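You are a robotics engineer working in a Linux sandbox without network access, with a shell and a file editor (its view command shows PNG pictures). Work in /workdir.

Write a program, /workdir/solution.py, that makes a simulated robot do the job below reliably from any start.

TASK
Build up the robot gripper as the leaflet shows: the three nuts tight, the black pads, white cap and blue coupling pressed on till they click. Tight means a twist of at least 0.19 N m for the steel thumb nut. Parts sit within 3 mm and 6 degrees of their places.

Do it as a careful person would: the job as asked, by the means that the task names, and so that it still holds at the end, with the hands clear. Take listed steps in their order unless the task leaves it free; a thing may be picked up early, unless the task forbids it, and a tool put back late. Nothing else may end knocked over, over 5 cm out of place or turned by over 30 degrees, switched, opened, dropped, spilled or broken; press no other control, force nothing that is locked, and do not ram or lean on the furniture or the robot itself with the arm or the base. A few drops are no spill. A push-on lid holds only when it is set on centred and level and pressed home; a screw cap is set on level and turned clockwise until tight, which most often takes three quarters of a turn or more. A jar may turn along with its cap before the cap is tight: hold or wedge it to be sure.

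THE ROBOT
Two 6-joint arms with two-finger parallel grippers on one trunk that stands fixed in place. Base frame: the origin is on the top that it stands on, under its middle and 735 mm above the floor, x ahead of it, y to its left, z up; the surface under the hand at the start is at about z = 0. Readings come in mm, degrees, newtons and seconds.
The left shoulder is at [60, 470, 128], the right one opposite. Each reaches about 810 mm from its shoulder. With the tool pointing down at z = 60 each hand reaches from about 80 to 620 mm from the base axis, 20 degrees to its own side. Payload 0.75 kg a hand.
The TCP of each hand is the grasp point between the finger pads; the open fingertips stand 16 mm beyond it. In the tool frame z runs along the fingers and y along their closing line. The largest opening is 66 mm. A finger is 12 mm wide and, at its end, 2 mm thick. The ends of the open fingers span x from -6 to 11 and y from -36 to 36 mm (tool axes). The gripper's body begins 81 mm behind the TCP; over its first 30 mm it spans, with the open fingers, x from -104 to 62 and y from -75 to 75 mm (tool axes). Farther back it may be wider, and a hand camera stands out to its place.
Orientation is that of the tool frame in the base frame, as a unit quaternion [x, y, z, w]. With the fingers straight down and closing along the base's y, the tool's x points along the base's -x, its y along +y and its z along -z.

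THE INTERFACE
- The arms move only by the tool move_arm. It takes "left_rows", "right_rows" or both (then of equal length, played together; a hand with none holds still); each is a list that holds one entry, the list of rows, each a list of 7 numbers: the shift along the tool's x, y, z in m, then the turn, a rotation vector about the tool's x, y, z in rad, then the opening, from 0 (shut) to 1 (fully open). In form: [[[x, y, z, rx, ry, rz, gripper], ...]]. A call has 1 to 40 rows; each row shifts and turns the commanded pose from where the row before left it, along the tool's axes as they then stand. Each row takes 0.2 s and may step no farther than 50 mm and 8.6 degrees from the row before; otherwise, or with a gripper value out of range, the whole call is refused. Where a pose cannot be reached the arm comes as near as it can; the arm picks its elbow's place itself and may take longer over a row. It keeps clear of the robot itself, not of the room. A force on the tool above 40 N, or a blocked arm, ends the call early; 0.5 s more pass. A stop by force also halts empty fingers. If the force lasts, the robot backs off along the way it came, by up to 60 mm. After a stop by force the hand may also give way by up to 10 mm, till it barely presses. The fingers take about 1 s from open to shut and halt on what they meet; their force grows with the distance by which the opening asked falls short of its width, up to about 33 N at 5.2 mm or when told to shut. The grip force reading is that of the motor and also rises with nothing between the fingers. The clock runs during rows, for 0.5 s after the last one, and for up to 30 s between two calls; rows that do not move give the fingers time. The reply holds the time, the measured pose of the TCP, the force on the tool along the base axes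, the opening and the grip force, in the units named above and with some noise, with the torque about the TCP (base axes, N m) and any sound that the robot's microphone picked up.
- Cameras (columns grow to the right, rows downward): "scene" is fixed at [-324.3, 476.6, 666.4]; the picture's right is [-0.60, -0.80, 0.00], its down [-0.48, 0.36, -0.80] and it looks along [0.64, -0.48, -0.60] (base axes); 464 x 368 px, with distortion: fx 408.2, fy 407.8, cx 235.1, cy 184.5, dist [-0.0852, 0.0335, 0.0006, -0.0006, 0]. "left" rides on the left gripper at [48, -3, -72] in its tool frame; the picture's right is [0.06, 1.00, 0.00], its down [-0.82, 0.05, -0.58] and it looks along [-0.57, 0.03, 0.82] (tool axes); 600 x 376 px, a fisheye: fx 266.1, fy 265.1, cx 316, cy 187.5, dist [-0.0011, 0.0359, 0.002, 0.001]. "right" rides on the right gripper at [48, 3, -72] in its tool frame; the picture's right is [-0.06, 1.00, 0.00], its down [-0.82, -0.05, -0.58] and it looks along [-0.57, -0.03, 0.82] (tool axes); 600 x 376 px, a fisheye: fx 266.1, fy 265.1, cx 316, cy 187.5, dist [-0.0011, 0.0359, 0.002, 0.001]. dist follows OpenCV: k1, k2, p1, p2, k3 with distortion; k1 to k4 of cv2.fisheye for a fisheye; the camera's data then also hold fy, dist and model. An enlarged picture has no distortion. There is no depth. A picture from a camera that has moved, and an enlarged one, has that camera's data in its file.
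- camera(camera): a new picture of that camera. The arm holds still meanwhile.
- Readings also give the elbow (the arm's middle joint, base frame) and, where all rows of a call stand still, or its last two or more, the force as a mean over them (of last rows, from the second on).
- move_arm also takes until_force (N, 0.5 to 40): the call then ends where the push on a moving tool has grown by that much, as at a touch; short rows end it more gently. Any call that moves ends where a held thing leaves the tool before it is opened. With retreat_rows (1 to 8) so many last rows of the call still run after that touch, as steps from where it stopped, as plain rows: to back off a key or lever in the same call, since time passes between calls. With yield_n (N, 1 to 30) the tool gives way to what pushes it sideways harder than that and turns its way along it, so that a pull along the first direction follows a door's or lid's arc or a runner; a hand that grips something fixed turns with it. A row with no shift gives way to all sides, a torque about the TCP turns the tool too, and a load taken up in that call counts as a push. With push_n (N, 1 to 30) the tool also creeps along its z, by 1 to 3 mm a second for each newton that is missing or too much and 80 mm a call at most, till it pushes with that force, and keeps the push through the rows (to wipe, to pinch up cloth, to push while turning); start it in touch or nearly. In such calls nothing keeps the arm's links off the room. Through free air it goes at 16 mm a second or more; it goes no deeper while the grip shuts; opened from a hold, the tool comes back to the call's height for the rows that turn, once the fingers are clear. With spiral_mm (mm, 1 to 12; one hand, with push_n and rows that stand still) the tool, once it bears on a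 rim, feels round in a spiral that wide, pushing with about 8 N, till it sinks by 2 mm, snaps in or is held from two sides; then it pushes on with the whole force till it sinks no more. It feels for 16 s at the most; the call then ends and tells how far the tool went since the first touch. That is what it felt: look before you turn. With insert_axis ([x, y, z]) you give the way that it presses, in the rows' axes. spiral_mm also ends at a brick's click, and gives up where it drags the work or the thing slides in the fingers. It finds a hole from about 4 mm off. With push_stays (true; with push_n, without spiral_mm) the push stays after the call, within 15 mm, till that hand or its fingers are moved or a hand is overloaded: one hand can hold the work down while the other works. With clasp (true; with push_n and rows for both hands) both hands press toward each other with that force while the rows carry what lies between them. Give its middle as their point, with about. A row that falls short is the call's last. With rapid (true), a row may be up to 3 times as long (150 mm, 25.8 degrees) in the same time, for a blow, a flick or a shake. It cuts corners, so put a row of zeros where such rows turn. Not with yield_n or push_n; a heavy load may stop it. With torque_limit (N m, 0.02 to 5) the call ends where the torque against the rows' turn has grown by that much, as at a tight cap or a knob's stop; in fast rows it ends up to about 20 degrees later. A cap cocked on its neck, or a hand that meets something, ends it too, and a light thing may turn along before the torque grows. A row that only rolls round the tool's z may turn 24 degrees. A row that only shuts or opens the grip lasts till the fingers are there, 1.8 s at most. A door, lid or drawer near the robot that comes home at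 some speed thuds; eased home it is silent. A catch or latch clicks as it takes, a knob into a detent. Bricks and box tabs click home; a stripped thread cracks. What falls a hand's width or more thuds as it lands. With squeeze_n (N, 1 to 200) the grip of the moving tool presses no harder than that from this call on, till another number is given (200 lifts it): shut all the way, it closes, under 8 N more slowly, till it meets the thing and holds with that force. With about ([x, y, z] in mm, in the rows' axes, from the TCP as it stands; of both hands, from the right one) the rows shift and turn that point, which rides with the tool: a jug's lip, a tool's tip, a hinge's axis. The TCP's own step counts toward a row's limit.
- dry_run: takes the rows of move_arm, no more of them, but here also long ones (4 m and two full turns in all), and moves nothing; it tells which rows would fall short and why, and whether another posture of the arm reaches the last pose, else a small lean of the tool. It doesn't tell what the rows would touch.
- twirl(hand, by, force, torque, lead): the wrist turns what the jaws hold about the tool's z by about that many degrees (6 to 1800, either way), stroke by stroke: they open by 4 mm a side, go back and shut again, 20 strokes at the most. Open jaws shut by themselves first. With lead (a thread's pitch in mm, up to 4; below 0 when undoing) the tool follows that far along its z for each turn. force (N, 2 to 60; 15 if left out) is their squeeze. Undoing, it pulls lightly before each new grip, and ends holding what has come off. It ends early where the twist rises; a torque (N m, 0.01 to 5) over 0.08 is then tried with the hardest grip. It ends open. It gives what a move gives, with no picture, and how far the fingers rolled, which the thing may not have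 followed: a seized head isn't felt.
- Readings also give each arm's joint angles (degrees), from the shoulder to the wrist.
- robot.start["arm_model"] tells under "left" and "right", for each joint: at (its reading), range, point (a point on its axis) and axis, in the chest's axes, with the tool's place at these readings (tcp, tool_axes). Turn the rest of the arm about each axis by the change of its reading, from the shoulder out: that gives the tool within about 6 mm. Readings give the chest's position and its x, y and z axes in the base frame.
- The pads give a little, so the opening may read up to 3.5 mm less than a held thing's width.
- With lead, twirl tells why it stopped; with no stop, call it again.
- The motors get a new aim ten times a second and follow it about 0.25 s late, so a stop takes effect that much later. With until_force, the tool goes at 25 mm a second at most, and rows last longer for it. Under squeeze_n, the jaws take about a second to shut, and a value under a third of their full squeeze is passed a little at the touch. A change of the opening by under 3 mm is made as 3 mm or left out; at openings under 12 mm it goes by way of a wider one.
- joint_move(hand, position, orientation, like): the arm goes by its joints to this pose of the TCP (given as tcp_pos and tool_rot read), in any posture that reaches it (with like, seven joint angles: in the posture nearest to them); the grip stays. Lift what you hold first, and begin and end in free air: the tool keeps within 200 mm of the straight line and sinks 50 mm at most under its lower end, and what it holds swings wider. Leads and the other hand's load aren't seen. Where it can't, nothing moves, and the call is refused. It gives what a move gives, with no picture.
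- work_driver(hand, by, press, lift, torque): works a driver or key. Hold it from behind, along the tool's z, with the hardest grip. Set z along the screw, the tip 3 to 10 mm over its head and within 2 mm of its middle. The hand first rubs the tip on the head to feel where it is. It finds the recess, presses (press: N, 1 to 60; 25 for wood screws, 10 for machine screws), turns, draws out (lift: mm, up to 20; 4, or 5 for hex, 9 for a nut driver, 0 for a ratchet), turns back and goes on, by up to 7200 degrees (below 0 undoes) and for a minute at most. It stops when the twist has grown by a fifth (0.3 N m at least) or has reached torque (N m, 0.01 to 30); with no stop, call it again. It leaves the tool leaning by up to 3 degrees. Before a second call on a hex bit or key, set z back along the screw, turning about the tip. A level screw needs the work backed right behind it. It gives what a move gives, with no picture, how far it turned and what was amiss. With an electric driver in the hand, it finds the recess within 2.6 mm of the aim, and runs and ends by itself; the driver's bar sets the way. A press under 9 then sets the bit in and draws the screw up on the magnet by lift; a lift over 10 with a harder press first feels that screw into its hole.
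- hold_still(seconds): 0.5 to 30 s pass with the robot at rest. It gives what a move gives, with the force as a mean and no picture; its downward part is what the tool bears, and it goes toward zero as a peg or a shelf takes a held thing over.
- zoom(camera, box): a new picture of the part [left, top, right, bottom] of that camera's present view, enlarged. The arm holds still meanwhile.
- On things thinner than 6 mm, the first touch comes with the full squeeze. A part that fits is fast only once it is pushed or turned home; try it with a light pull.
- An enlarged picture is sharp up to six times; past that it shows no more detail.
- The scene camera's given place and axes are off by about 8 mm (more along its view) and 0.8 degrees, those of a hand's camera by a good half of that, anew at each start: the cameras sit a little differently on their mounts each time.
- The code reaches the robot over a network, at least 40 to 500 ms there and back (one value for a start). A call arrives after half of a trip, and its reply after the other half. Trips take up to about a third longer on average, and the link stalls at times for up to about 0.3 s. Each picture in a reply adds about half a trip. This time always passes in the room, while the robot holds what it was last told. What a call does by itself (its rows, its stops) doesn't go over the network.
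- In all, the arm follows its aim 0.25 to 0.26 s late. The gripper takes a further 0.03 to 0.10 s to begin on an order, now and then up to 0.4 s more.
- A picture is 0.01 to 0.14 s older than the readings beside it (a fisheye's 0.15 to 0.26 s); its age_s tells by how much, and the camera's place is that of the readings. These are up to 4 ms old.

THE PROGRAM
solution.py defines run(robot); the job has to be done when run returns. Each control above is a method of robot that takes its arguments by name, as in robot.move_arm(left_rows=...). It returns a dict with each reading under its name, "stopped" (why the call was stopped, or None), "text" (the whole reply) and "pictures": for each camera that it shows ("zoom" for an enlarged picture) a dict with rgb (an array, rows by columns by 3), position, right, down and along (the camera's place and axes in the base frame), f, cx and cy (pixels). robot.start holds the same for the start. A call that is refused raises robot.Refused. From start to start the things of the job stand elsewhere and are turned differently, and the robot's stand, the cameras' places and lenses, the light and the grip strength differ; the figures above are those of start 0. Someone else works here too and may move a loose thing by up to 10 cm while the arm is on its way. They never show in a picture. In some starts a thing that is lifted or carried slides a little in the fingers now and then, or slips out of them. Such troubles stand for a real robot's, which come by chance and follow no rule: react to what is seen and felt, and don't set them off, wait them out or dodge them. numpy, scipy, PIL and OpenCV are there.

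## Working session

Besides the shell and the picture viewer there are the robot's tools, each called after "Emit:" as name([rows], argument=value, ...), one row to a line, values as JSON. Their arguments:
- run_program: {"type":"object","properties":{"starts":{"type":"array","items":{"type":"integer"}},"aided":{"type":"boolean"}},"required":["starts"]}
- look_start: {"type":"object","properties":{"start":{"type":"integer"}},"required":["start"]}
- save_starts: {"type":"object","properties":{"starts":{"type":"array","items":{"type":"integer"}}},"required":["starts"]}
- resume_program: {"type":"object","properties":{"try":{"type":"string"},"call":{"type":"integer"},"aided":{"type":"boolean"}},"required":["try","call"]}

Start 0 reads:
t: 0.0
left_tcp_pos: [334.6, 110.3, 255.4]
left_tool_rot: [0.004, 1.0, 0.007, -0.005]
left_force: [0.6, -0.9, 0.4]
left_moment: [0.03, 0.01, 0.0]
left_grip_width: 66.0
left_grasp_force: 0.0
left_joint angles: [52.6, 21.1, 0.0, 55.6, 0.0, 104.2, 52.2]
left_elbow: [159.9, 340.1, 386.1]
right_tcp_pos: [308.8, -170.0, 256.6]
right_tool_rot: [-0.002, 1.0, -0.006, -0.004]
right_force: [0.2, 0.4, 0.4]
right_moment: [-0.01, -0.04, -0.02]
right_grip_width: 66.0
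right_grasp_force: 0.0
right_joint angles: [50.3, 6.9, 0.0, 75.9, 0.0, 98.0, 50.0]
right_elbow: [120.9, -396.9, 418.9]
chest position: [0.0, -0.0, 128.1]
chest axes: [[1.0, -0.0004, 0.0], [0.0004, 1.0, 0.0], [0.0, 0.0, 1.0]]
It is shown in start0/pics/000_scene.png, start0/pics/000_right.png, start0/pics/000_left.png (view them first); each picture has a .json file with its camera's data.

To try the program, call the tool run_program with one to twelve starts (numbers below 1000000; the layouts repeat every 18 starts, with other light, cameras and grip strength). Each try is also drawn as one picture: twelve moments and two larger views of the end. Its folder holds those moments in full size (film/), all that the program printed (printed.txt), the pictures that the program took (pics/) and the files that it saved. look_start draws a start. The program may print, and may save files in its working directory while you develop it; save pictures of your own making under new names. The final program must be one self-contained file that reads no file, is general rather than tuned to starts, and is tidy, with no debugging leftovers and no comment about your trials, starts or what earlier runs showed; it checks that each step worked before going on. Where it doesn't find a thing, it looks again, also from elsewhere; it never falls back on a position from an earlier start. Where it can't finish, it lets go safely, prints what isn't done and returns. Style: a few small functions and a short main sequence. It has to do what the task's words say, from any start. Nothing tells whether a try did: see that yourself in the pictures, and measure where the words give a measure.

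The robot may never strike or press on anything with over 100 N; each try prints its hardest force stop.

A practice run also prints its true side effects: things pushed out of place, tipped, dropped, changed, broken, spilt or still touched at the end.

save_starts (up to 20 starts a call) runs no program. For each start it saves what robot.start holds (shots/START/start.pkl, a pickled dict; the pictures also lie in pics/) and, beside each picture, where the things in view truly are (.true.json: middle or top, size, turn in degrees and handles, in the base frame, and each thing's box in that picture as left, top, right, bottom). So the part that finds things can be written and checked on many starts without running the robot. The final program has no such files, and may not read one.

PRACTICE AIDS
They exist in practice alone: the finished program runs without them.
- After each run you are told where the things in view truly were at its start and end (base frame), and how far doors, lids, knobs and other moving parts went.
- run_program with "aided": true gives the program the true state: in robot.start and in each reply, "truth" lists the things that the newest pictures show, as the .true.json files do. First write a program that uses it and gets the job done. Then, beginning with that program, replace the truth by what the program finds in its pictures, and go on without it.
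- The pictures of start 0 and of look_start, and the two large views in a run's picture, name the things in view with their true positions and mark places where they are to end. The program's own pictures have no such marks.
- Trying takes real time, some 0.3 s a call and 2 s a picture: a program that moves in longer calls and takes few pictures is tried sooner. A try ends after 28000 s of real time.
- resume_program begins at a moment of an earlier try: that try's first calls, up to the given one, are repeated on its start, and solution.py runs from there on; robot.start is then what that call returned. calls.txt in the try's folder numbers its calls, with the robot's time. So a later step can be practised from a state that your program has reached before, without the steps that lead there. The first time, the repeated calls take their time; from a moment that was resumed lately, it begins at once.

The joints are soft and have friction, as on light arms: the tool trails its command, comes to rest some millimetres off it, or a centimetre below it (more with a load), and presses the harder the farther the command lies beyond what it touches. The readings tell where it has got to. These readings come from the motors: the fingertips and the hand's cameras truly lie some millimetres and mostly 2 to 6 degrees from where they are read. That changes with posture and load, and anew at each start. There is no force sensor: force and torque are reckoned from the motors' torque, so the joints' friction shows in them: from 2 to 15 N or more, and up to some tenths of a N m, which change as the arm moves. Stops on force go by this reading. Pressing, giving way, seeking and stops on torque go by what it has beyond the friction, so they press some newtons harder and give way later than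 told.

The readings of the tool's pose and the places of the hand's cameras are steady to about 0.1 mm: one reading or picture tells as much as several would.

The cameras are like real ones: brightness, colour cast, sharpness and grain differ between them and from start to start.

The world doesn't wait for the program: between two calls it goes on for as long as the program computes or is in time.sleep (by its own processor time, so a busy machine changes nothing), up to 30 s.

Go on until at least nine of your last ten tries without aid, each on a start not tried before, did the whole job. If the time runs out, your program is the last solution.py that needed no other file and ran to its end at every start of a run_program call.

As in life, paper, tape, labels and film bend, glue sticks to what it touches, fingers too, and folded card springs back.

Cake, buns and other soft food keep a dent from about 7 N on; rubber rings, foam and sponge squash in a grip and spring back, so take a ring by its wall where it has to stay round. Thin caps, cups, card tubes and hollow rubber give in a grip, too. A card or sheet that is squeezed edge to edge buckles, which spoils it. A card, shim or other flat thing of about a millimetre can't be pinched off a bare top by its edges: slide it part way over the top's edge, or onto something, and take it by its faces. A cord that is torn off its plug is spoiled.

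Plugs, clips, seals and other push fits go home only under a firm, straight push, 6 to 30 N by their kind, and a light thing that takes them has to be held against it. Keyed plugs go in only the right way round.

```bash
cd /workdir; ls -laR . | head -50; cat start0/pics/*.json; nproc; free -g; python3 -c "import cv2, scipy, numpy; print(cv2.__version__, scipy.__version__, numpy.__version__)"
```

```text
.:
total 16
drwxr-xr-x  4 agent agent 4096 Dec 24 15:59 .
drwxr-xr-x 22 root  root  4096 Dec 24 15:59 ..
drwxr-xr-x  2 agent agent 4096 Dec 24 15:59 pics
drwxr-xr-x  3 agent agent 4096 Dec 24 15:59 start0

./pics:
total 8
drwxr-xr-x 2 agent agent 4096 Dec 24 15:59 .
drwxr-xr-x 4 agent agent 4096 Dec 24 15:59 ..

./start0:
total 12
drwxr-xr-x 3 agent agent 4096 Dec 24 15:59 .
drwxr-xr-x 4 agent agent 4096 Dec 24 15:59 ..
drwxr-xr-x 2 agent agent 4096 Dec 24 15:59 pics

./start0/pics:
total 932
drwxr-xr-x 2 agent agent   4096 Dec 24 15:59 .
drwxr-xr-x 3 agent agent   4096 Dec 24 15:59 ..
-rw-r--r-- 1 agent agent    268 Jan  1  1970 000_left.json
-rw-r--r-- 1 agent agent 299541 Jan  1  1970 000_left.png
-rw-r--r-- 1 agent agent    272 Jan  1  1970 000_right.json
-rw-r--r-- 1 agent agent 336879 Jan  1  1970 000_right.png
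-rw-r--r-- 1 agent agent    276 Jan  1  1970 000_scene.json
-rw-r--r-- 1 agent agent 289072 Jan  1  1970 000_scene.png
{"position": [287.4, 106.9, 326.5], "right": [-0.0538, 0.9985, 0.0138], "down": [0.8233, 0.0366, 0.5665], "along": [0.5651, 0.0418, -0.824], "f": 266.1, "cx": 316.0, "cy": 187.5, "fy": 265.1, "dist": [-0.0011, 0.0359, 0.002, 0.001], "model": "fisheye", "age_s": 0.197}{"position": [261.9, -166.6, 328.6], "right": [0.0555, 0.9984, -0.0123], "down": [0.8224, -0.0388, 0.5677], "along": [0.5663, -0.0417, -0.8231], "f": 266.1, "cx": 316.0, "cy": 187.5, "fy": 265.1, "dist": [-0.0011, 0.0359, 0.002, 0.001], "model": "fisheye", "age_s": 0.217}{"position": [-324.3, 476.6, 666.4], "right": [-0.6007, -0.7995, 0.0], "down": [-0.4802, 0.3608, -0.7995], "along": [0.6392, -0.4802, -0.6007], "f": 408.2, "cx": 235.1, "cy": 184.5, "fy": 407.8, "dist": [-0.0852, 0.0335, 0.0006, -0.0006, 0], "model": "radial", "age_s": 0.082}2
               total        used        free      shared  buff/cache   available
Mem:               3           0           3           0           0           3
Swap:              0           0           0
4.12.0 1.16.1 2.3.5
```

View /workdir/start0/pics/000_scene.png

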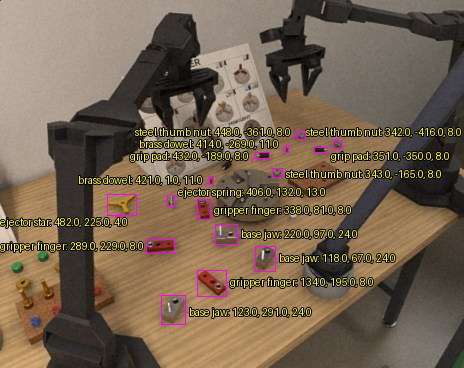

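View /workdir/start0/pics/000_right.png

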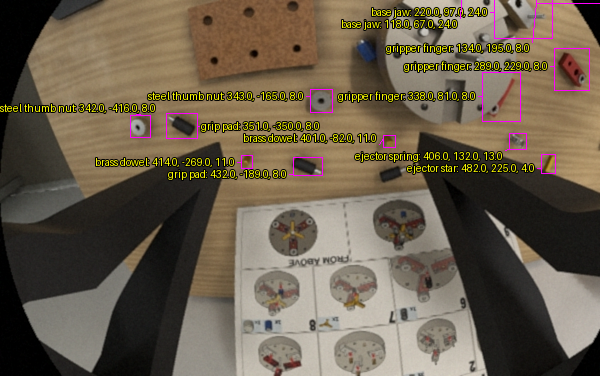

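View /workdir/start0/pics/000_left.png

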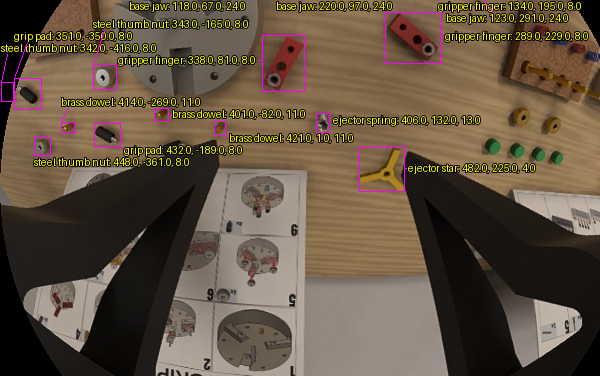

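Emit:
save_starts(starts=[0,1,2,3,4,5,6,7,8,9,10,11,12,13,14,15,16,17])

```text
shots/0: start.pkl, pics/000_scene.true.json, pics/000_right.true.json, pics/000_left.true.json
shots/1: start.pkl, pics/000_scene.true.json, pics/000_right.true.json, pics/000_left.true.json
shots/2: start.pkl, pics/000_scene.true.json, pics/000_right.true.json, pics/000_left.true.json
shots/3: start.pkl, pics/000_scene.true.json, pics/000_right.true.json, pics/000_left.true.json
shots/4: start.pkl, pics/000_scene.true.json, pics/000_right.true.json, pics/000_left.true.json
shots/5: start.pkl, pics/000_scene.true.json, pics/000_right.true.json, pics/000_left.true.json
shots/6: start.pkl, pics/000_scene.true.json, pics/000_right.true.json, pics/000_left.true.json
shots/7: start.pkl, pics/000_scene.true.json, pics/000_right.true.json, pics/000_left.true.json
shots/8: start.pkl, pics/000_scene.true.json, pics/000_right.true.json, pics/000_left.true.json
shots/9: start.pkl, pics/000_scene.true.json, pics/000_right.true.json, pics/000_left.true.json
shots/10: start.pkl, pics/000_scene.true.json, pics/000_right.true.json, pics/000_left.true.json
shots/11: start.pkl, pics/000_scene.true.json, pics/000_right.true.json, pics/000_left.true.json
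shots/12: start.pkl, pics/000_scene.true.json, pics/000_right.true.json, pics/000_left.true.json
shots/13: start.pkl, pics/000_scene.true.json, pics/000_right.true.json, pics/000_left.true.json
shots/14: start.pkl, pics/000_scene.true.json, pics/000_right.true.json, pics/000_left.true.json
shots/15: start.pkl, pics/000_scene.true.json, pics/000_right.true.json, pics/000_left.true.json
shots/16: start.pkl, pics/000_scene.true.json, pics/000_right.true.json, pics/000_left.true.json
shots/17: start.pkl, pics/000_scene.true.json, pics/000_right.true.json, pics/000_left.true.json
```

```bash
cd /workdir; ls -R shots/0; cat shots/0/pics/000_scene.true.json; echo; python3 -c "
import pickle
d=pickle.load(open('shots/0/start.pkl','rb'))
for k,v in d.items():
    if k=='pictures':
        for c,p in v.items(): print(c,{a:(b.shape if hasattr(b,'shape') else b) for a,b in p.items()})
    else: print(k,v)
"
```

```text
shots/0:
pics
start.pkl

shots/0/pics:
000_left.json
000_left.png
000_left.true.json
000_right.json
000_right.png
000_right.true.json
000_scene.json
000_scene.png
000_scene.true.json
{"time_s": 0.0, "things": [{"name": "base jaw", "centre": [220.0, 97.0, 24.0], "size": [48.0, 24.0, 48.0], "yaw": 54.0, "tilt": 0, "foot_top_z": [0.0, 48.0], "box": [215, 224, 237, 244]}, {"name": "brass dowel", "centre": [421.0, 1.0, 11.0], "size": [10.0, 10.0, 21.0], "yaw": -7.0, "tilt": 0, "foot_top_z": [0.0, 21.0], "box": [209, 176, 213, 184]}, {"name": "gripper finger", "centre": [338.0, 81.0, 8.0], "size": [62.0, 22.0, 15.0], "yaw": 155.0, "tilt": 0, "foot_top_z": [0.0, 15.0], "box": [197, 199, 210, 219]}, {"name": "base jaw", "centre": [118.0, 67.0, 24.0], "size": [48.0, 24.0, 48.0], "yaw": 112.0, "tilt": 0, "foot_top_z": [0.0, 48.0], "box": [255, 246, 275, 271]}, {"name": "brass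 dowel", "centre": [414.0, -269.0, 11.0], "size": [10.0, 10.0, 21.0], "yaw": 69.0, "tilt": 0, "foot_top_z": [0.0, 21.0], "box": [285, 145, 288, 152]}, {"name": "gripper finger", "centre": [134.0, 195.0, 8.0], "size": [62.0, 22.0, 15.0], "yaw": 8.0, "tilt": 0, "foot_top_z": [0.0, 15.0], "box": [197, 270, 226, 296]}, {"name": "base jaw", "centre": [123.0, 291.0, 24.0], "size": [48.0, 24.0, 48.0], "yaw": 121.0, "tilt": 0, "foot_top_z": [0.0, 48.0], "box": [161, 295, 185, 324]}, {"name": "brass dowel", "centre": [401.0, -82.0, 11.0], "size": [10.0, 10.0, 21.0], "yaw": -19.0, "tilt": 0, "foot_top_z": [0.0, 21.0]}, {"name": "gripper finger", "centre": [289.0, 229.0, 8.0], "size": [62.0, 22.0, 15.0], "yaw": -119.0, "tilt": 0, "foot_top_z": [0.0, 15.0], "box": [146, 239, 174, 253]}, {"name": "ejector spring", "centre": [406.0, 132.0, 13.0], "size": [15.0, 15.0, 26.0], "yaw": 19.0, "tilt": 0, "foot_top_z": [0.0, 26.0], "box": [167, 195, 174, 206]}, {"name": "ejector star", "centre": [482.0, 225.0, 4.0], "size": [74.0, 64.0, 8.0], "yaw": 20.0, "tilt": 0, "foot_top_z": [0.0, 8.0], "box": [107, 194, 136, 215]}, {"name": "steel thumb nut", "centre": [342.0, -416.0, 8.0], "size": [26.0, 26.0, 15.0], "yaw": 156.0, "tilt": 0, "foot_top_z": [0.0, 15.0], "box": [333, 140, 342, 148]}, {"name": "grip pad", "centre": [432.0, -189.0, 8.0], "size": [17.0, 17.0, 39.0], "yaw": 59.0, "tilt": 90, "foot_top_z": [0.0, 17.0], "box": [255, 152, 269, 158]}, {"name": "steel thumb nut", "centre": [448.0, -361.0, 8.0], "size": [26.0, 26.0, 15.0], "yaw": 74.0, "tilt": 0, "foot_top_z": [0.0, 15.0], "box": [297, 131, 305, 139]}, {"name": "grip pad", "centre": [351.0, -350.0, 8.0], "size": [17.0, 17.0, 39.0], "yaw": -129.0, "tilt": 90, "foot_top_z": [0.0, 17.0], "box": [314, 147, 327, 152]}, {"name": "steel thumb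 nut", "centre": [343.0, -165.0, 8.0], "size": [26.0, 26.0, 15.0], "yaw": 56.0, "tilt": 0, "foot_top_z": [0.0, 15.0], "box": [272, 168, 282, 177]}]}
stopped None
text t: 0.0
left_tcp_pos: [334.6, 110.3, 255.4]
left_tool_rot: [0.004, 1.0, 0.007, -0.005]
left_force: [0.6, -0.9, 0.4]
left_moment: [0.03, 0.01, 0.0]
left_grip_width: 66.0
left_grasp_force: 0.0
left_joint angles: [52.6, 21.1, 0.0, 55.6, 0.0, 104.2, 52.2]
left_elbow: [159.9, 340.1, 386.1]
right_tcp_pos: [308.8, -170.0, 256.6]
right_tool_rot: [-0.002, 1.0, -0.006, -0.004]
right_force: [0.2, 0.4, 0.4]
right_moment: [-0.01, -0.04, -0.02]
right_grip_width: 66.0
right_grasp_force: 0.0
right_joint angles: [50.3, 6.9, 0.0, 75.9, 0.0, 98.0, 50.0]
right_elbow: [120.9, -396.9, 418.9]
chest position: [0.0, -0.0, 128.1]
chest axes: [[1.0, -0.0004, 0.0], [0.0004, 1.0, 0.0], [0.0, 0.0, 1.0]]
t 0.0
left_tcp_pos [334.6, 110.3, 255.4]
left_tool_rot [0.004, 1.0, 0.007, -0.005]
left_force [0.6, -0.9, 0.4]
left_moment [0.03, 0.01, 0.0]
left_grip_width 66.0
left_grasp_force 0.0
left_joint angles [52.6, 21.1, 0.0, 55.6, 0.0, 104.2, 52.2]
left_elbow [159.9, 340.1, 386.1]
right_tcp_pos [308.8, -170.0, 256.6]
right_tool_rot [-0.002, 1.0, -0.006, -0.004]
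right_force [0.2, 0.4, 0.4]
right_moment [-0.01, -0.04, -0.02]
right_grip_width 66.0
right_grasp_force 0.0
right_joint angles [50.3, 6.9, 0.0, 75.9, 0.0, 98.0, 50.0]
right_elbow [120.9, -396.9, 418.9]
chest position [0.0, -0.0, 128.1]
chest axes [[1.0, -0.0004, 0.0], [0.0004, 1.0, 0.0], [0.0, 0.0, 1.0]]
scene {'position': (3,), 'right': (3,), 'down': (3,), 'along': (3,), 'f': 408.2, 'cx': 235.1, 'cy': 184.5, 'fy': 407.8, 'dist': (5,), 'model': 'radial', 'age_s': 0.082, 'rgb': (368, 464, 3)}
right {'position': (3,), 'right': (3,), 'down': (3,), 'along': (3,), 'f': 266.1, 'cx': 316.0, 'cy': 187.5, 'fy': 265.1, 'dist': (4,), 'model': 'fisheye', 'age_s': 0.217, 'rgb': (376, 600, 3)}
left {'position': (3,), 'right': (3,), 'down': (3,), 'along': (3,), 'f': 266.1, 'cx': 316.0, 'cy': 187.5, 'fy': 265.1, 'dist': (4,), 'model': 'fisheye', 'age_s': 0.197, 'rgb': (376, 600, 3)}
arm_model {'left': {'at': [52.61, 21.13, 0.0, 55.65, 0.02, 104.21, 52.22], 'range': [[-175.0, 175.0], [-104.0, 70.0], [0.0, 0.0], [2.0, 178.0], [-175.0, 175.0], [-105.0, 126.0], [-175.0, 175.0]], 'point': [[60.0, 470.0, -48.0], [60.0, 470.0, 0.0], [60.0, 470.0, 0.0], [159.4, 340.0, 258.4], [277.6, 185.3, 304.2], [336.7, 107.9, 327.1], [335.6, 109.3, 222.3]], 'axis': [[0.0, 0.0, -1.0], [0.7946, 0.6072, 0.0], [0.0, 0.0, 0.0], [0.7946, 0.6072, 0.0], [-0.5911, 0.7735, -0.2288], [0.7946, 0.6071, -0.0003], [0.0106, -0.0133, 0.9999]], 'slides': [False, False, False, False, False, False, False], 'tcp': [334.7, 110.6, 127.3], 'tool_axes': [[-0.9999, 0.006, 0.0099], [0.0062, 0.9999, 0.0133], [-0.0098, 0.0133, -0.9999]]}, 'right': {'at': [50.32, 6.88, 0.0, 75.93, -0.01, 98.03, 50.04], 'range': [[-175.0, 175.0], [-104.0, 70.0], [0.0, 0.0], [2.0, 178.0], [-175.0, 175.0], [-105.0, 126.0], [-175.0, 175.0]], 'point': [[60.0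, -470.0, -48.0], [60.0, -470.0, 0.0], [60.0, -470.0, 0.0], [120.7, -396.8, 290.7], [247.4, -244.1, 315.7], [310.7, -167.7, 328.3], [309.8, -168.9, 223.5]], 'axis': [[0.0, 0.0, 1.0], [-0.7697, 0.6384, 0.0], [0.0, 0.0, 0.0], [-0.7697, 0.6384, 0.0], [0.6334, 0.7636, 0.1251], [-0.7697, 0.6385, -0.0002], [-0.0093, -0.0115, -0.9999]], 'slides': [False, False, False, False, False, False, False], 'tcp': [308.9, -170.0, 128.5], 'tool_axes': [[-1.0, -0.0041, 0.0086], [-0.0042, 0.9999, -0.0115], [-0.0085, -0.0115, -0.9999]]}}
```

```bash
cd /workdir; cat > mont.py <<'E'
import sys, cv2, numpy as np
def mont(files, out, cols, scale=1.0):
    ims=[cv2.imread(f) if isinstance(f,str) else f for f in files]
    ims=[cv2.resize(i,None,fx=scale,fy=scale,interpolation=cv2.INTER_AREA if scale<1 else cv2.INTER_CUBIC) for i in ims]
    h=max(i.shape[0] for i in ims); w=max(i.shape[1] for i in ims)
    rows=(len(ims)+cols-1)//cols
    M=np.zeros((rows*h,cols*w,3),np.uint8)
    for k,i in enumerate(ims):
        r,c=divmod(k,cols); M[r*h:r*h+i.shape[0],c*w:c*w+i.shape[1]]=i
    cv2.imwrite(out,M)
if __name__=='__main__':
    mont(sys.argv[4:],sys.argv[1],int(sys.argv[2]),float(sys.argv[3]))
E
mkdir -p v; python3 mont.py v/a.png 3 1.3 shots/{0,1,2,3,4,5}/pics/000_scene.png
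python3 - <<'E'
import json
for s in range(18):
    T={}
    for c in ['scene','left','right']:
        for t in json.load(open(f'shots/{s}/pics/000_{c}.true.json'))['things']:
            T[(t['name'],tuple(t['centre']))]=t
    print(s, '; '.join(f"{k[0].split()[-1]}{tuple(int(v) for v in k[1][:2])}{'T' if T[k]['tilt'] else ''}" for k in sorted(T)))
E
```

```text
0 jaw(118, 67); jaw(123, 291); jaw(220, 97); dowel(401, -82); dowel(414, -269); dowel(421, 1); spring(406, 132); star(482, 225); pad(351, -350)T; pad(432, -189)T; finger(134, 195); finger(289, 229); finger(338, 81); nut(342, -416); nut(343, -165); nut(448, -361)
1 jaw(79, 256); jaw(195, 94); jaw(374, 138); dowel(260, -126); dowel(290, 85); dowel(416, -14); spring(354, 46); star(429, 311); pad(199, -336)T; pad(358, -191)T; finger(168, 299); finger(221, 199); finger(328, 225); nut(183, -70); nut(449, -309); nut(475, -195)
2 jaw(117, -180); jaw(155, -19); jaw(165, 225); dowel(175, -256); dowel(323, -151); dowel(404, -359); spring(373, -25); star(364, 242); pad(324, 99)T; pad(381, -238)T; finger(171, -109); finger(399, 49); finger(480, 293); nut(328, -384); nut(369, -303); nut(438, -268)
3 jaw(87, 160); jaw(317, 247); jaw(441, 113); dowel(241, -130); dowel(341, -342); dowel(455, -151); spring(289, -361); star(392, -104); pad(445, -363)T; pad(474, -310)T; finger(88, -123); finger(200, 139); finger(352, 173); nut(167, 22); nut(333, -225); nut(443, -210)
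4 jaw(159, 97); jaw(339, 228); jaw(382, -40); dowel(189, -325); dowel(284, -359); dowel(399, -261); spring(348, -197); star(318, 138); pad(439, 8)T; pad(443, -63)T; finger(273, 240); finger(380, -132); finger(427, 147); nut(154, -253); nut(259, -115); nut(446, -151)
5 jaw(142, 28); jaw(361, 254); jaw(369, 75); dowel(184, -128); dowel(385, -291); dowel(428, -84); spring(224, 139); star(397, 153); pad(190, -227)T; pad(367, -189)T; finger(92, 180); finger(263, 271); finger(305, 195); nut(110, -331); nut(333, -345); nut(419, -36)
6 jaw(200, 237); jaw(309, 171); jaw(431, 141); dowel(109, -257); dowel(373, -226); dowel(426, 6); spring(331, -368); star(476, 286); pad(159, 54)T; pad(250, -129)T; finger(135, 121); finger(363, 314); finger(375, 58); nut(150, -64); nut(223, 72); nut(378, -88)
7 jaw(147, -13); jaw(220, 282); jaw(434, -30); dowel(372, 36); dowel(470, -246); dowel(508, -277); spring(385, -174); star(243, 180); pad(449, -134)T; pad(453, -291)T; finger(69, 165); finger(116, 85); finger(410, 84); nut(140, -86); nut(233, -379); nut(395, -299)
8 jaw(125, -1); jaw(337, 105); jaw(347, -129); dowel(142, -314); dowel(184, -21); dowel(347, -182); spring(126, -109); star(424, 192); pad(277, 77)T; pad(344, -301)T; finger(188, 180); finger(307, 315); finger(417, 295); nut(307, -440); nut(412, -225); nut(417, -22)
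9 jaw(316, 291); jaw(368, 144); jaw(423, 244); dowel(284, -422); dowel(382, -296); dowel(397, -15); spring(342, -278); star(249, 130); pad(330, -393)T; pad(347, 75)T; finger(145, -54); finger(201, -120); finger(428, 88); nut(158, -263); nut(171, -411); nut(446, -290)
10 jaw(141, 134); jaw(229, 318); jaw(351, -111); dowel(87, -171); dowel(384, 43); dowel(432, -314); spring(319, 112); star(506, 242); pad(152, 55)T; pad(380, -245)T; finger(156, 210); finger(232, 112); finger(307, 277); nut(198, -121); nut(311, -364); nut(390, -306)
11 jaw(119, 216); jaw(154, 109); jaw(279, 130); dowel(79, -66); dowel(172, 47)T; dowel(274, 68); spring(466, -211); star(152, 27); pad(268, -127)T; pad(421, -13)T; finger(200, 311); finger(337, 176); finger(438, 189); nut(193, -110); nut(352, -99); nut(456, -413)
12 jaw(180, 12); jaw(271, 284); jaw(281, 109); dowel(118, -36); dowel(308, -328); dowel(363, -258); spring(337, -110); star(397, 98); pad(391, -184)T; pad(437, -114)T; finger(74, 268); finger(157, 89); finger(326, 211); nut(139, -281); nut(394, -121); nut(490, -236)
13 jaw(56, 77); jaw(313, 141); jaw(438, 128); dowel(149, -279); dowel(178, 64); dowel(425, -283); spring(325, -423); star(458, 268); pad(376, -400)T; pad(445, -214)T; finger(188, 312); finger(297, 73); finger(407, 19); nut(311, -127); nut(406, -47); nut(547, -309)
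14 jaw(182, -41); jaw(193, 232); jaw(237, 115); dowel(63, -153); dowel(396, -180); dowel(458, 13); spring(478, -38); star(436, 90); pad(168, 60)T; pad(404, 69)T; finger(188, 316); finger(330, 115); finger(336, 188); nut(164, -240); nut(236, -122); nut(270, -376)
15 jaw(85, 281); jaw(116, 48); jaw(147, -77); dowel(227, 196); dowel(236, -342); dowel(266, -87); spring(383, -100); star(346, 240); pad(414, -154)T; pad(442, 162)T; finger(61, 110); finger(138, 356); finger(263, 219); nut(355, -40); nut(395, 112); nut(416, -215)
16 jaw(294, 226); jaw(409, 229); jaw(413, 104); dowel(153, -49); dowel(186, -66); dowel(440, -182); spring(98, -168); star(70, 296); pad(136, 4)T; pad(404, -63)T; finger(208, 80); finger(273, -121); finger(366, -144); nut(88, -254); nut(336, -344); nut(452, -251)
17 jaw(93, -13); jaw(165, 35); jaw(332, 303); dowel(271, -121); dowel(390, -246); dowel(399, -302); spring(190, -65); star(346, 174); pad(274, -352)T; pad(471, -348)T; finger(205, 131); finger(208, 301); finger(390, 55); nut(49, -291); nut(140, -126); nut(430, -135)
```

View /workdir/v/a.png

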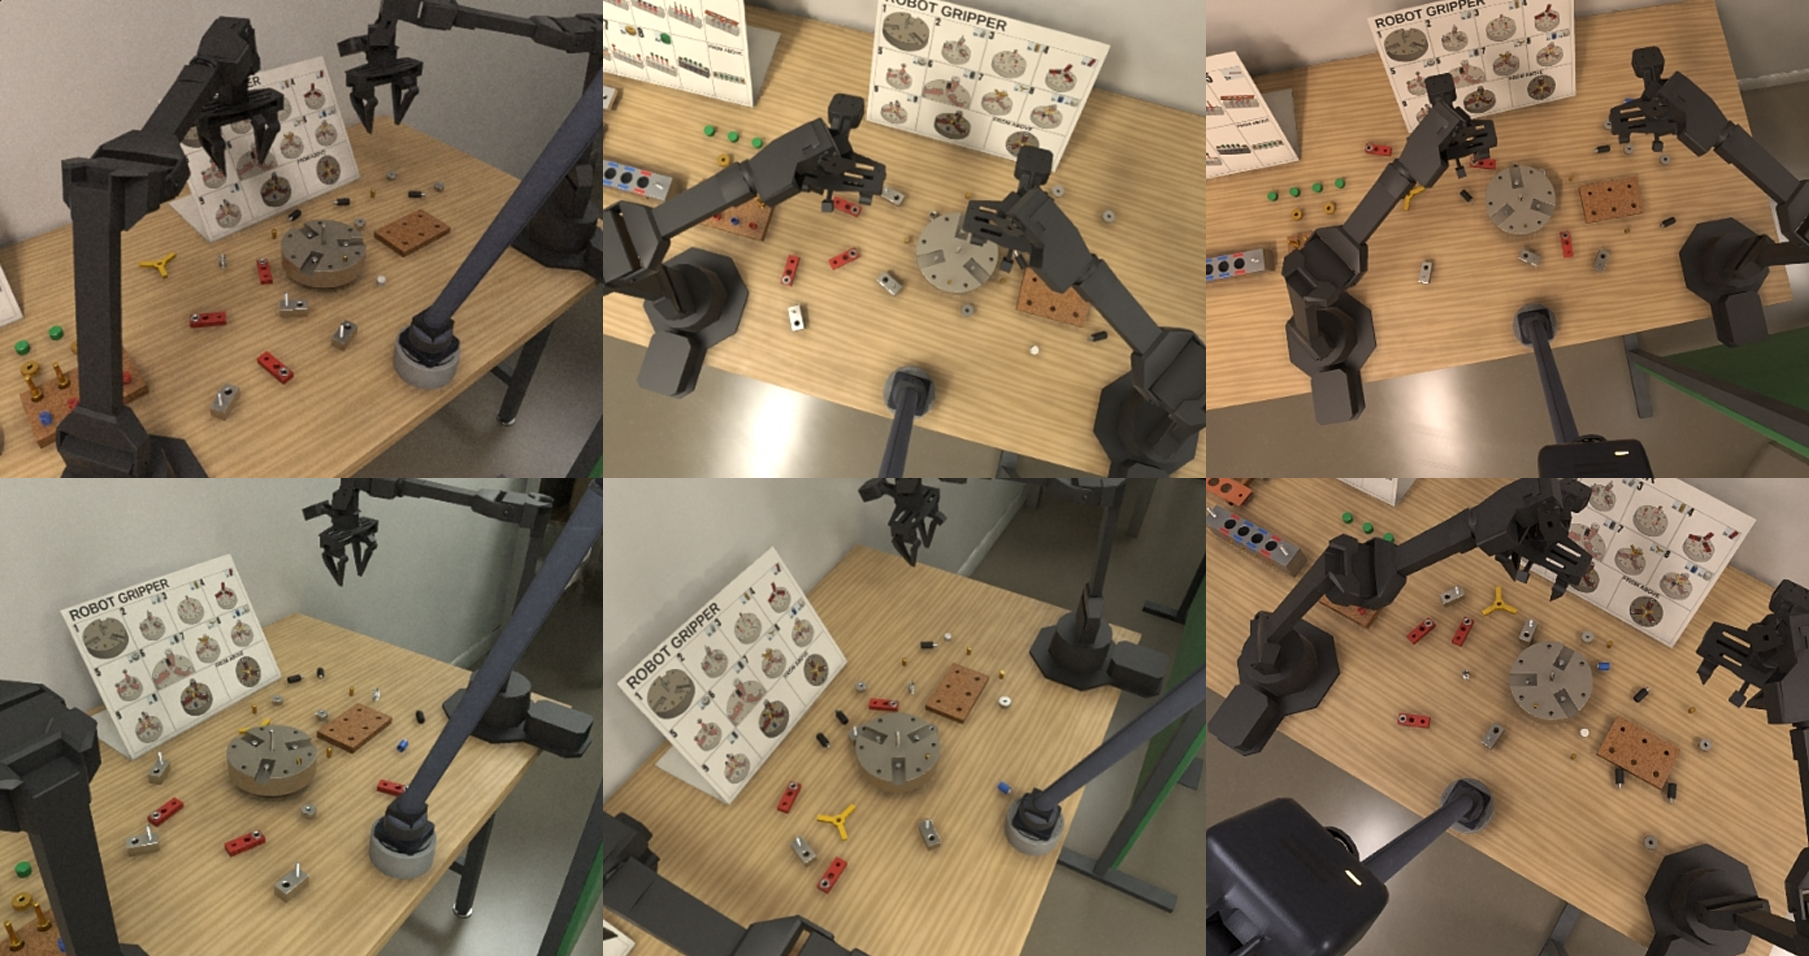

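```bash
cd /workdir; cat > solution.py <<'E'
import numpy as np, cv2
def save(n, r, key='zoom'):
    p=r['pictures'][key]
    cv2.imwrite(n+'.png', p['rgb'][:,:,::-1])
    print(n, {a:(b.shape if a=='rgb' else b) for a,b in p.items()})
    print(r['text'])
def run(robot):
    print([a for a in dir(robot) if not a.startswith('__')])
    print(robot.start.get('truth'))
    save('z0', robot.zoom(camera='scene', box=[200,0,400,135]))
    save('z1', robot.zoom(camera='scene', box=[205,0,305,70]))
    save('z2', robot.zoom(camera='scene', box=[295,10,395,80]))
    save('z3', robot.zoom(camera='scene', box=[200,45,300,115]))
    save('z4', robot.zoom(camera='scene', box=[285,60,385,130]))
    save('z5', robot.zoom(camera='left', box=[100,0,400,200]))
E
```

```text
(no output)
```

Emit:
run_program(starts=[1], aided=true)

```text
start 1: the program ran to its end; ended at 1 s after 6 calls; force stops 0; side effects: none; picture: runs/002_start1/film.png
truly, at the start (base frame, mm): base jaw middle [374.0, 138.0, 24.0], turned 76.0 degrees; brass dowel middle [416.0, -14.0, 11.0], turned 96.0 degrees; gripper finger middle [328.0, 225.0, 8.0], turned 81.0 degrees; base jaw middle [195.0, 94.0, 24.0], turned -116.0 degrees; brass dowel middle [290.0, 85.0, 11.0], turned -114.0 degrees; gripper finger middle [221.0, 199.0, 8.0], turned 132.0 degrees; base jaw middle [79.0, 256.0, 24.0], turned 28.0 degrees; brass dowel middle [260.0, -126.0, 11.0], turned 5.0 degrees; gripper finger middle [168.0, 299.0, 8.0], turned 1.0 degrees; ejector spring middle [354.0, 46.0, 13.0], turned -131.0 degrees; ejector star middle [429.0, 311.0, 4.0], turned -175.0 degrees; steel thumb nut middle [475.0, -195.0, 8.0], turned 110.0 degrees; grip pad middle [358.0, -191.0, 8.0], turned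 89.0 degrees; steel thumb nut middle [449.0, -309.0, 8.0], turned -88.0 degrees; grip pad middle [199.0, -336.0, 8.0], turned 120.0 degrees; steel thumb nut middle [183.0, -70.0, 8.0], turned 154.0 degrees
truly, at the end (base frame, mm): base jaw middle [374.0, 138.0, 24.0], turned 76.0 degrees; brass dowel middle [416.0, -14.0, 11.0], turned 96.0 degrees; gripper finger middle [328.0, 225.0, 8.0], turned 81.0 degrees; base jaw middle [195.0, 94.0, 24.0], turned -116.0 degrees; brass dowel middle [290.0, 85.0, 11.0], turned -114.0 degrees; gripper finger middle [221.0, 199.0, 8.0], turned 132.0 degrees; base jaw middle [79.0, 256.0, 24.0], turned 28.0 degrees; brass dowel middle [260.0, -126.0, 11.0], turned 5.0 degrees; gripper finger middle [168.0, 299.0, 8.0], turned 1.0 degrees; ejector spring middle [354.0, 46.0, 13.0], turned -131.0 degrees; ejector star middle [429.0, 311.0, 4.0], turned -175.0 degrees; steel thumb nut middle [475.0, -195.0, 8.0], turned 110.0 degrees; grip pad middle [358.0, -191.0, 8.0], turned 89.0 degrees; steel thumb nut middle [449.0, -309.0, 8.0], turned -88.0 degrees; grip pad middle [199.0, -336.0, 8.0], turned 120.0 degrees; steel thumb nut middle [183.0, -70.0, 8.0], turned 154.0 degrees
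mb nut', 'centre': [475.0, -195.0, 8.0], 'size': [26.0, 26.0, 15.0], 'yaw': 110.0, 'tilt': 0, 'foot_top_z': [0.0, 15.0]}, {'name': 'grip pad', 'centre': [358.0, -191.0, 8.0], 'size': [17.0, 17.0, 39.0], 'yaw': 89.0, 'tilt': 90, 'foot_top_z': [0.0, 17.0]}, {'name': 'steel thumb nut', 'centre': [449.0, -309.0, 8.0], 'size': [26.0, 26.0, 15.0], 'yaw': -88.0, 'tilt': 0, 'foot_top_z': [0.0, 15.0]}, {'name': 'grip pad', 'centre': [199.0, -336.0, 8.0], 'size': [17.0, 17.0, 39.0], 'yaw': 120.0, 'tilt': 90, 'foot_top_z': [0.0, 17.0]}, {'name': 'steel thumb nut', 'centre': [183.0, -70.0, 8.0], 'size': [26.0, 26.0, 15.0], 'yaw': 154.0, 'tilt': 0, 'foot_top_z': [0.0, 15.0]}]
z0 {'position': array([  75. ,   10.9, 1103.9]), 'right': array([ 0.2607, -0.9654,  0.    ]), 'down': array([-0.9488, -0.2562, -0.1845]), 'along': array([ 0.1781,  0.0481, -0.9828]), 'f': 953.4, 'cx': 80.4, 'cy': 444.6, 'age_s': 0.021, 'rgb': (374, 464, 3)}
2.26 times; it has an f, cx and cy of its own
z1 {'position': array([  75. ,   10.9, 1103.9]), 'right': array([ 0.2607, -0.9654,  0.    ]), 'down': array([-0.9488, -0.2562, -0.1845]), 'along': array([ 0.1781,  0.0481, -0.9828]), 'f': 1923.4, 'cx': 139.1, 'cy': 879.1, 'age_s': 0.028, 'rgb': (374, 464, 3)}
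4.56 times; it has an f, cx and cy of its own
z2 {'position': array([  75. ,   10.9, 1103.9]), 'right': array([ 0.2607, -0.9654,  0.    ]), 'down': array([-0.9488, -0.2562, -0.1845]), 'along': array([ 0.1781,  0.0481, -0.9828]), 'f': 1885.7, 'cx': -270.0, 'cy': 823.3, 'age_s': 0.044, 'rgb': (374, 464, 3)}
4.47 times; it has an f, cx and cy of its own
z3 {'position': array([  75. ,   10.9, 1103.9]), 'right': array([ 0.2607, -0.9654,  0.    ]), 'down': array([-0.9488, -0.2562, -0.1845]), 'along': array([ 0.1781,  0.0481, -0.9828]), 'f': 1934.7, 'cx': 162.5, 'cy': 671.0, 'age_s': 0.05, 'rgb': (374, 464, 3)}
4.59 times; it has an f, cx and cy of its own
z4 {'position': array([  75. ,   10.9, 1103.9]), 'right': array([ 0.2607, -0.9654,  0.    ]), 'down': array([-0.9488, -0.2562, -0.1845]), 'along': array([ 0.1781,  0.0481, -0.9828]), 'f': 1905.9, 'cx': -226.1, 'cy': 597.3, 'age_s': 0.023, 'rgb': (374, 464, 3)}
4.52 times; it has an f, cx and cy of its own
z5 {'position': array([249.5, 188.7, 328.1]), 'right': array([-0.0557,  0.9984,  0.0103]), 'down': array([0.8226, 0.0401, 0.5672]), 'along': array([ 0.5659,  0.0401, -0.8235]), 'f': 363.1, 'cx': 457.7, 'cy': 488.4, 'age_s': 0.201, 'rgb': (600, 600, 3)}
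1.36 times; it has an f, cx and cy of its own
```

```bash
cd /workdir; ls -R runs/002_start1; cat runs/002_start1/printed.txt | head -c 1500; cd runs/002_start1; python3 ../../mont.py ../../v/a.png 2 2 z1.png z2.png z3.png z4.png
```

```text
runs/002_start1:
calls.txt
film
film.png
pics
printed.txt
solution.py
z0.png
z1.png
z2.png
z3.png
z4.png
z5.png

runs/002_start1/film:
00_0s.png
01_0s.png
02_0s.png
03_0s.png
04_0s.png
05_0s.png
06_1s.png
07_1s.png
08_1s.png
09_1s.png
10_1s.png
11_1s.png

runs/002_start1/pics:
000_left.json
000_left.png
000_right.json
000_right.png
000_scene.json
000_scene.png
001_zoom.json
001_zoom.png
002_zoom.json
002_zoom.png
003_zoom.json
003_zoom.png
004_zoom.json
004_zoom.png
005_zoom.json
005_zoom.png
006_zoom.json
006_zoom.png
['Refused', '_answer', '_n', 'start']
[{'name': 'base jaw', 'centre': [374.0, 138.0, 24.0], 'size': [48.0, 24.0, 48.0], 'yaw': 76.0, 'tilt': 0, 'foot_top_z': [0.0, 48.0]}, {'name': 'brass dowel', 'centre': [416.0, -14.0, 11.0], 'size': [10.0, 10.0, 21.0], 'yaw': 96.0, 'tilt': 0, 'foot_top_z': [0.0, 21.0]}, {'name': 'gripper finger', 'centre': [328.0, 225.0, 8.0], 'size': [62.0, 22.0, 15.0], 'yaw': 81.0, 'tilt': 0, 'foot_top_z': [0.0, 15.0]}, {'name': 'base jaw', 'centre': [195.0, 94.0, 24.0], 'size': [48.0, 24.0, 48.0], 'yaw': -116.0, 'tilt': 0, 'foot_top_z': [0.0, 48.0]}, {'name': 'brass dowel', 'centre': [290.0, 85.0, 11.0], 'size': [10.0, 10.0, 21.0], 'yaw': -114.0, 'tilt': 0, 'foot_top_z': [0.0, 21.0]}, {'name': 'gripper finger', 'centre': [221.0, 199.0, 8.0], 'size': [62.0, 22.0, 15.0], 'yaw': 132.0, 'tilt': 0, 'foot_top_z': [0.0, 15.0]}, {'name': 'base jaw', 'centre': [79.0, 256.0, 24.0], 'size': [48.0, 24.0, 48.0], 'yaw': 28.0, 'tilt': 0, 'foot_top_z': [0.0, 48.0]}, {'name': 'brass dowel', 'centre': [260.0, -126.0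, 11.0], 'size': [10.0, 10.0, 21.0], 'yaw': 5.0, 'tilt': 0, 'foot_top_z': [0.0, 21.0]}, {'name': 'gripper finger', 'centre': [168.0, 299.0, 8.0], 'size': [62.0, 22.0, 15.0], 'yaw': 1.0, 'tilt': 0, 'foot_top_z': [0.0, 15.0]}, {'name': 'ejector spring', 'centre': [354.0, 46.0, 13.0], 'size': [15.0, 15.0, 26.0], 'yaw': -131.0, 'tilt': 0, 'foot_top_z': [0.0, 26.0]}, {'name': 'ejector star', 'centre': [429.0, 311.0, 4.0], 'size': [74.0, 64.0, 8.0], 'yaw': -175.0, '
```

View /workdir/v/a.png

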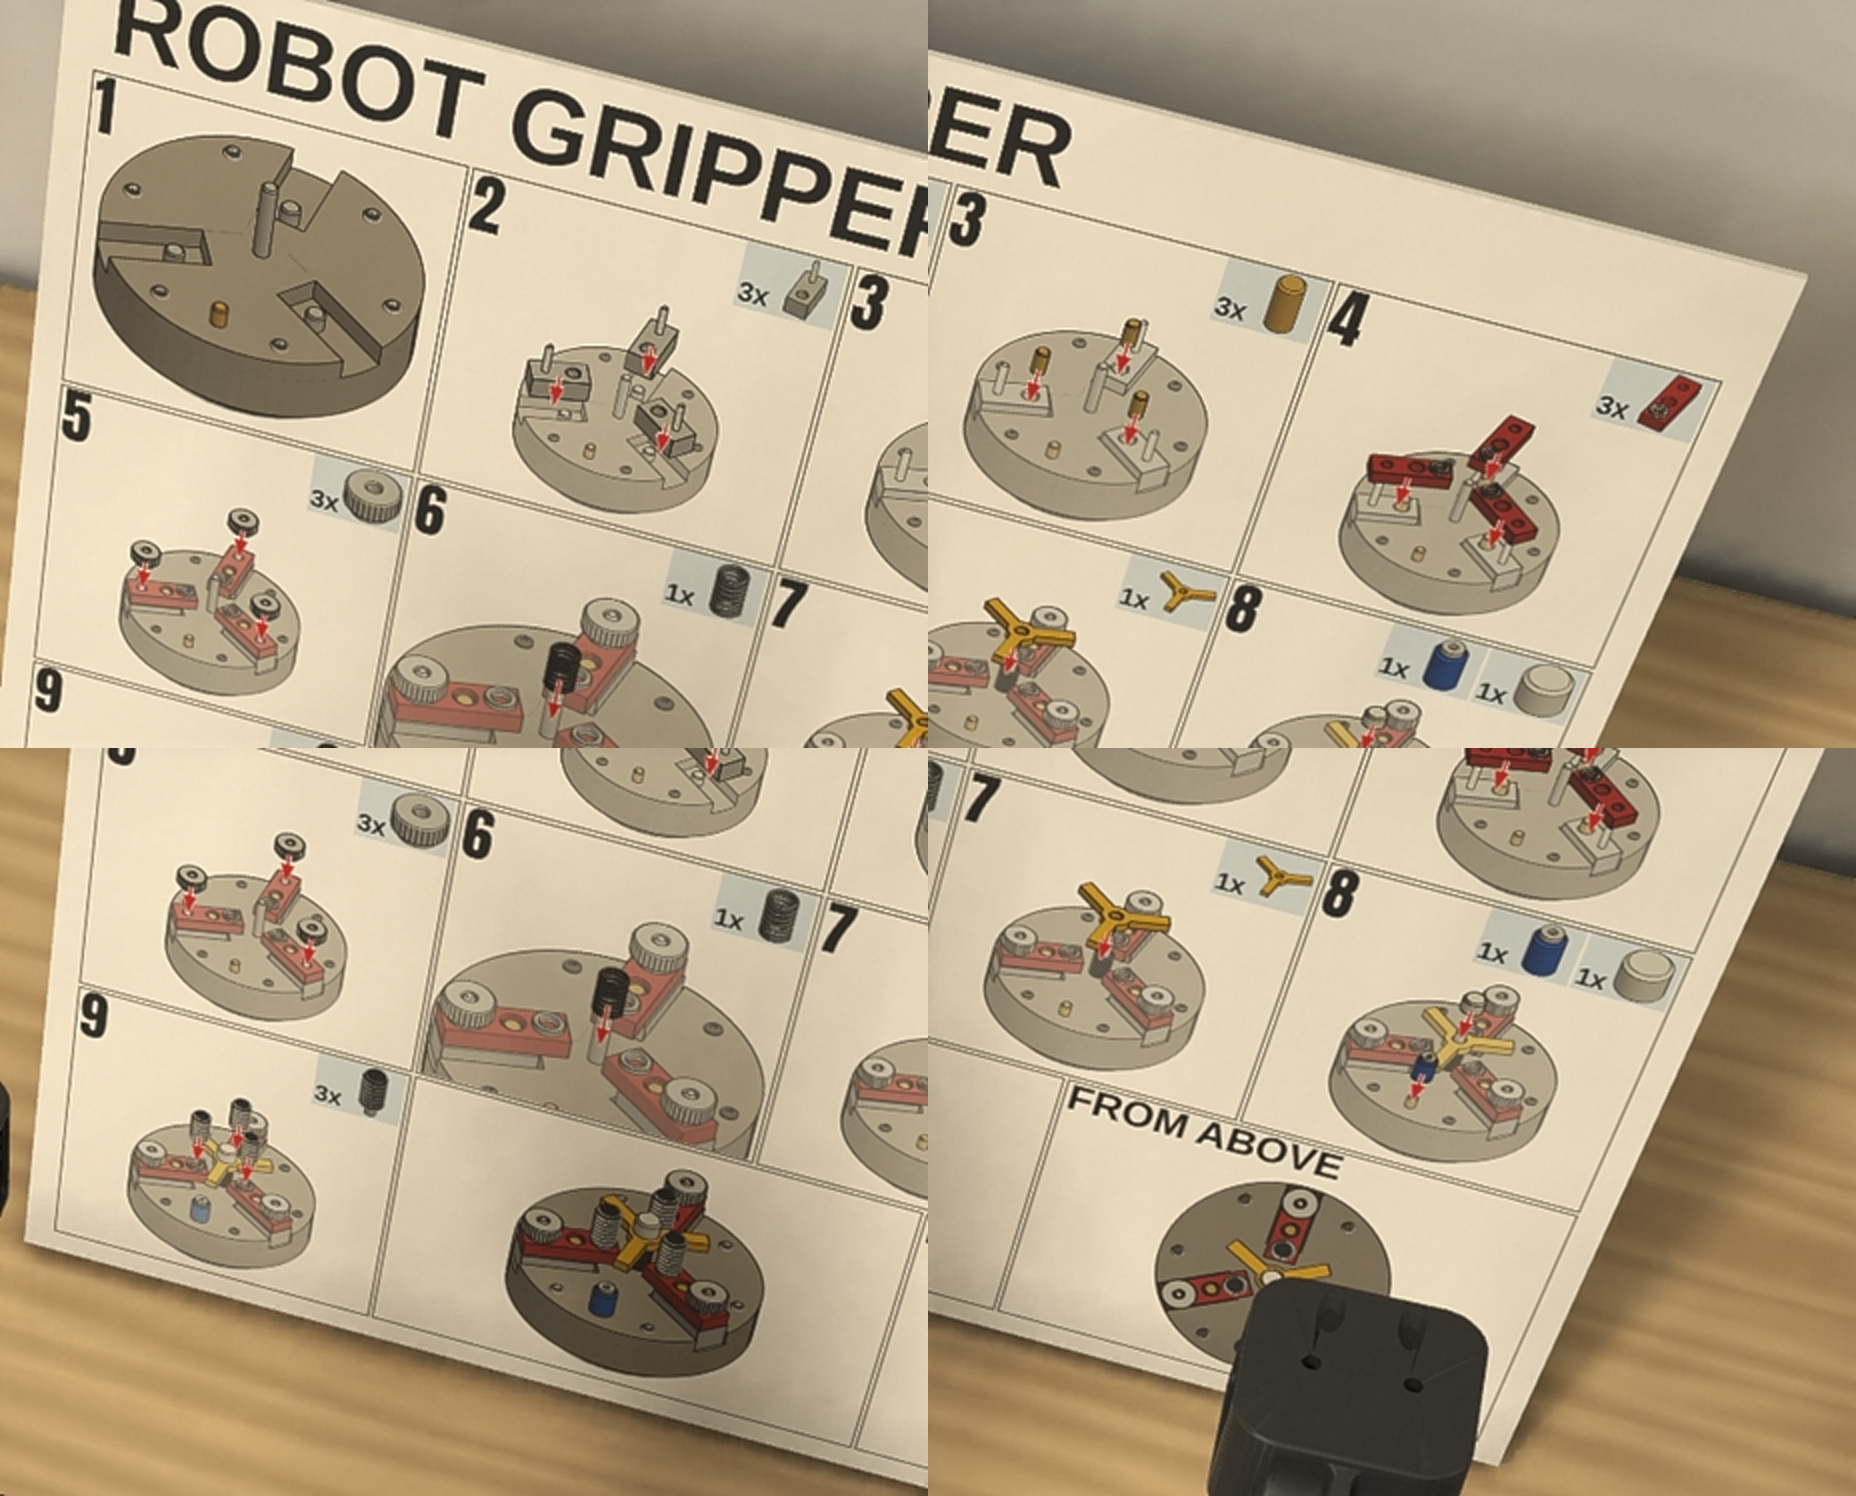

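```bash
cd /workdir; cat > dev0.py <<'E'
import numpy as np, cv2, pickle, time
from scipy.spatial.transform import Rotation as Rot
np.set_printoptions(precision=2, suppress=True, linewidth=200)
def down(yaw=0, pitch=0):
    return Rot.from_euler('z',yaw,degrees=True).as_matrix()@Rot.from_euler('y',pitch,degrees=True).as_matrix()@np.diag([-1.,1,-1])
class Arm:
    def __init__(s, robot, side):
        s.robot=robot; s.side=side; s.r=robot.start; s.g=1.0
        s.cp,s.cR=s.pose()
    def pose(s):
        return np.array(s.r[s.side+'_tcp_pos']), Rot.from_quat(s.r[s.side+'_tool_rot']).as_matrix()
    def rows(s,p,R,g,step=30,astep=8):
        rv=Rot.from_matrix(s.cR.T@R).as_rotvec()
        n=int(max(1,np.ceil(np.linalg.norm(p-s.cp)/step),np.ceil(np.degrees(np.linalg.norm(rv))/astep)))
        out=[];Rk=s.cR
        for k in range(n):
            out.append(list(Rk.T@(p-s.cp)/n/1000)+list(rv/n)+[g])
            Rk=Rk@Rot.from_rotvec(rv/n).as_matrix()
        return out
    def go(s,p,R=None,g=None,step=30,still=0,**kw):
        p=np.array(p,float); R=s.cR if R is None else R; s.g=s.g if g is None else g
        rows=s.rows(p,R,s.g,step)+[[0]*6+[s.g]]*still
        rows=[[float(v) for v in r] for r in rows]
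        for i in range(0,len(rows),40):
            s.r=s.robot.move_arm(**{s.side+'_rows':[rows[i:i+40]]},**kw)
        s.cp,s.cR=p,R
        return s.r
    def show(s,tag=''):
        p,R=s.pose()
        print(tag,'t',s.r['t'],'cmd',s.cp,'err',p-s.cp,'rot',np.degrees(Rot.from_matrix(R@s.cR.T).as_rotvec()),'F',s.r[s.side+'_force'],'w',s.r[s.side+'_grip_width'],s.r['stopped'],list(s.r['pictures']),s.r[s.side+'_joint angles'])
E
cat dev0.py > solution.py; cat >> solution.py <<'E'
def run(robot):
    t0=time.time()
    a=Arm(robot,'left')
    a.go(a.cp); a.show('zero'); print(a.r['text'])
    a.go(a.cp); a.show('zero')
    a.go([300,100,150],down()); a.show('mv')
    a.go(a.cp,still=3); a.show('still')
    for ax in range(3):
        for sg in (1,-1,-1,1):
            for k in range(4):
                d=np.zeros(3); d[ax]=sg*1.0
                a.go(a.cp+d); a.show(f'ax{ax} {sg}')
    print(time.time()-t0)
    r=robot.camera(camera='left'); print(r.keys(), r['text'])
    r=robot.zoom(camera='left',box=[250,120,350,220]); print(r.keys(), r['text'])
    r=robot.hold_still(seconds=1); print(r['text'])
    r=robot.dry_run(left_rows=[[[0,0,0.3,0,0,0,1]]]); print(r['text'], r.keys())
E
```

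```text
(no output)
```

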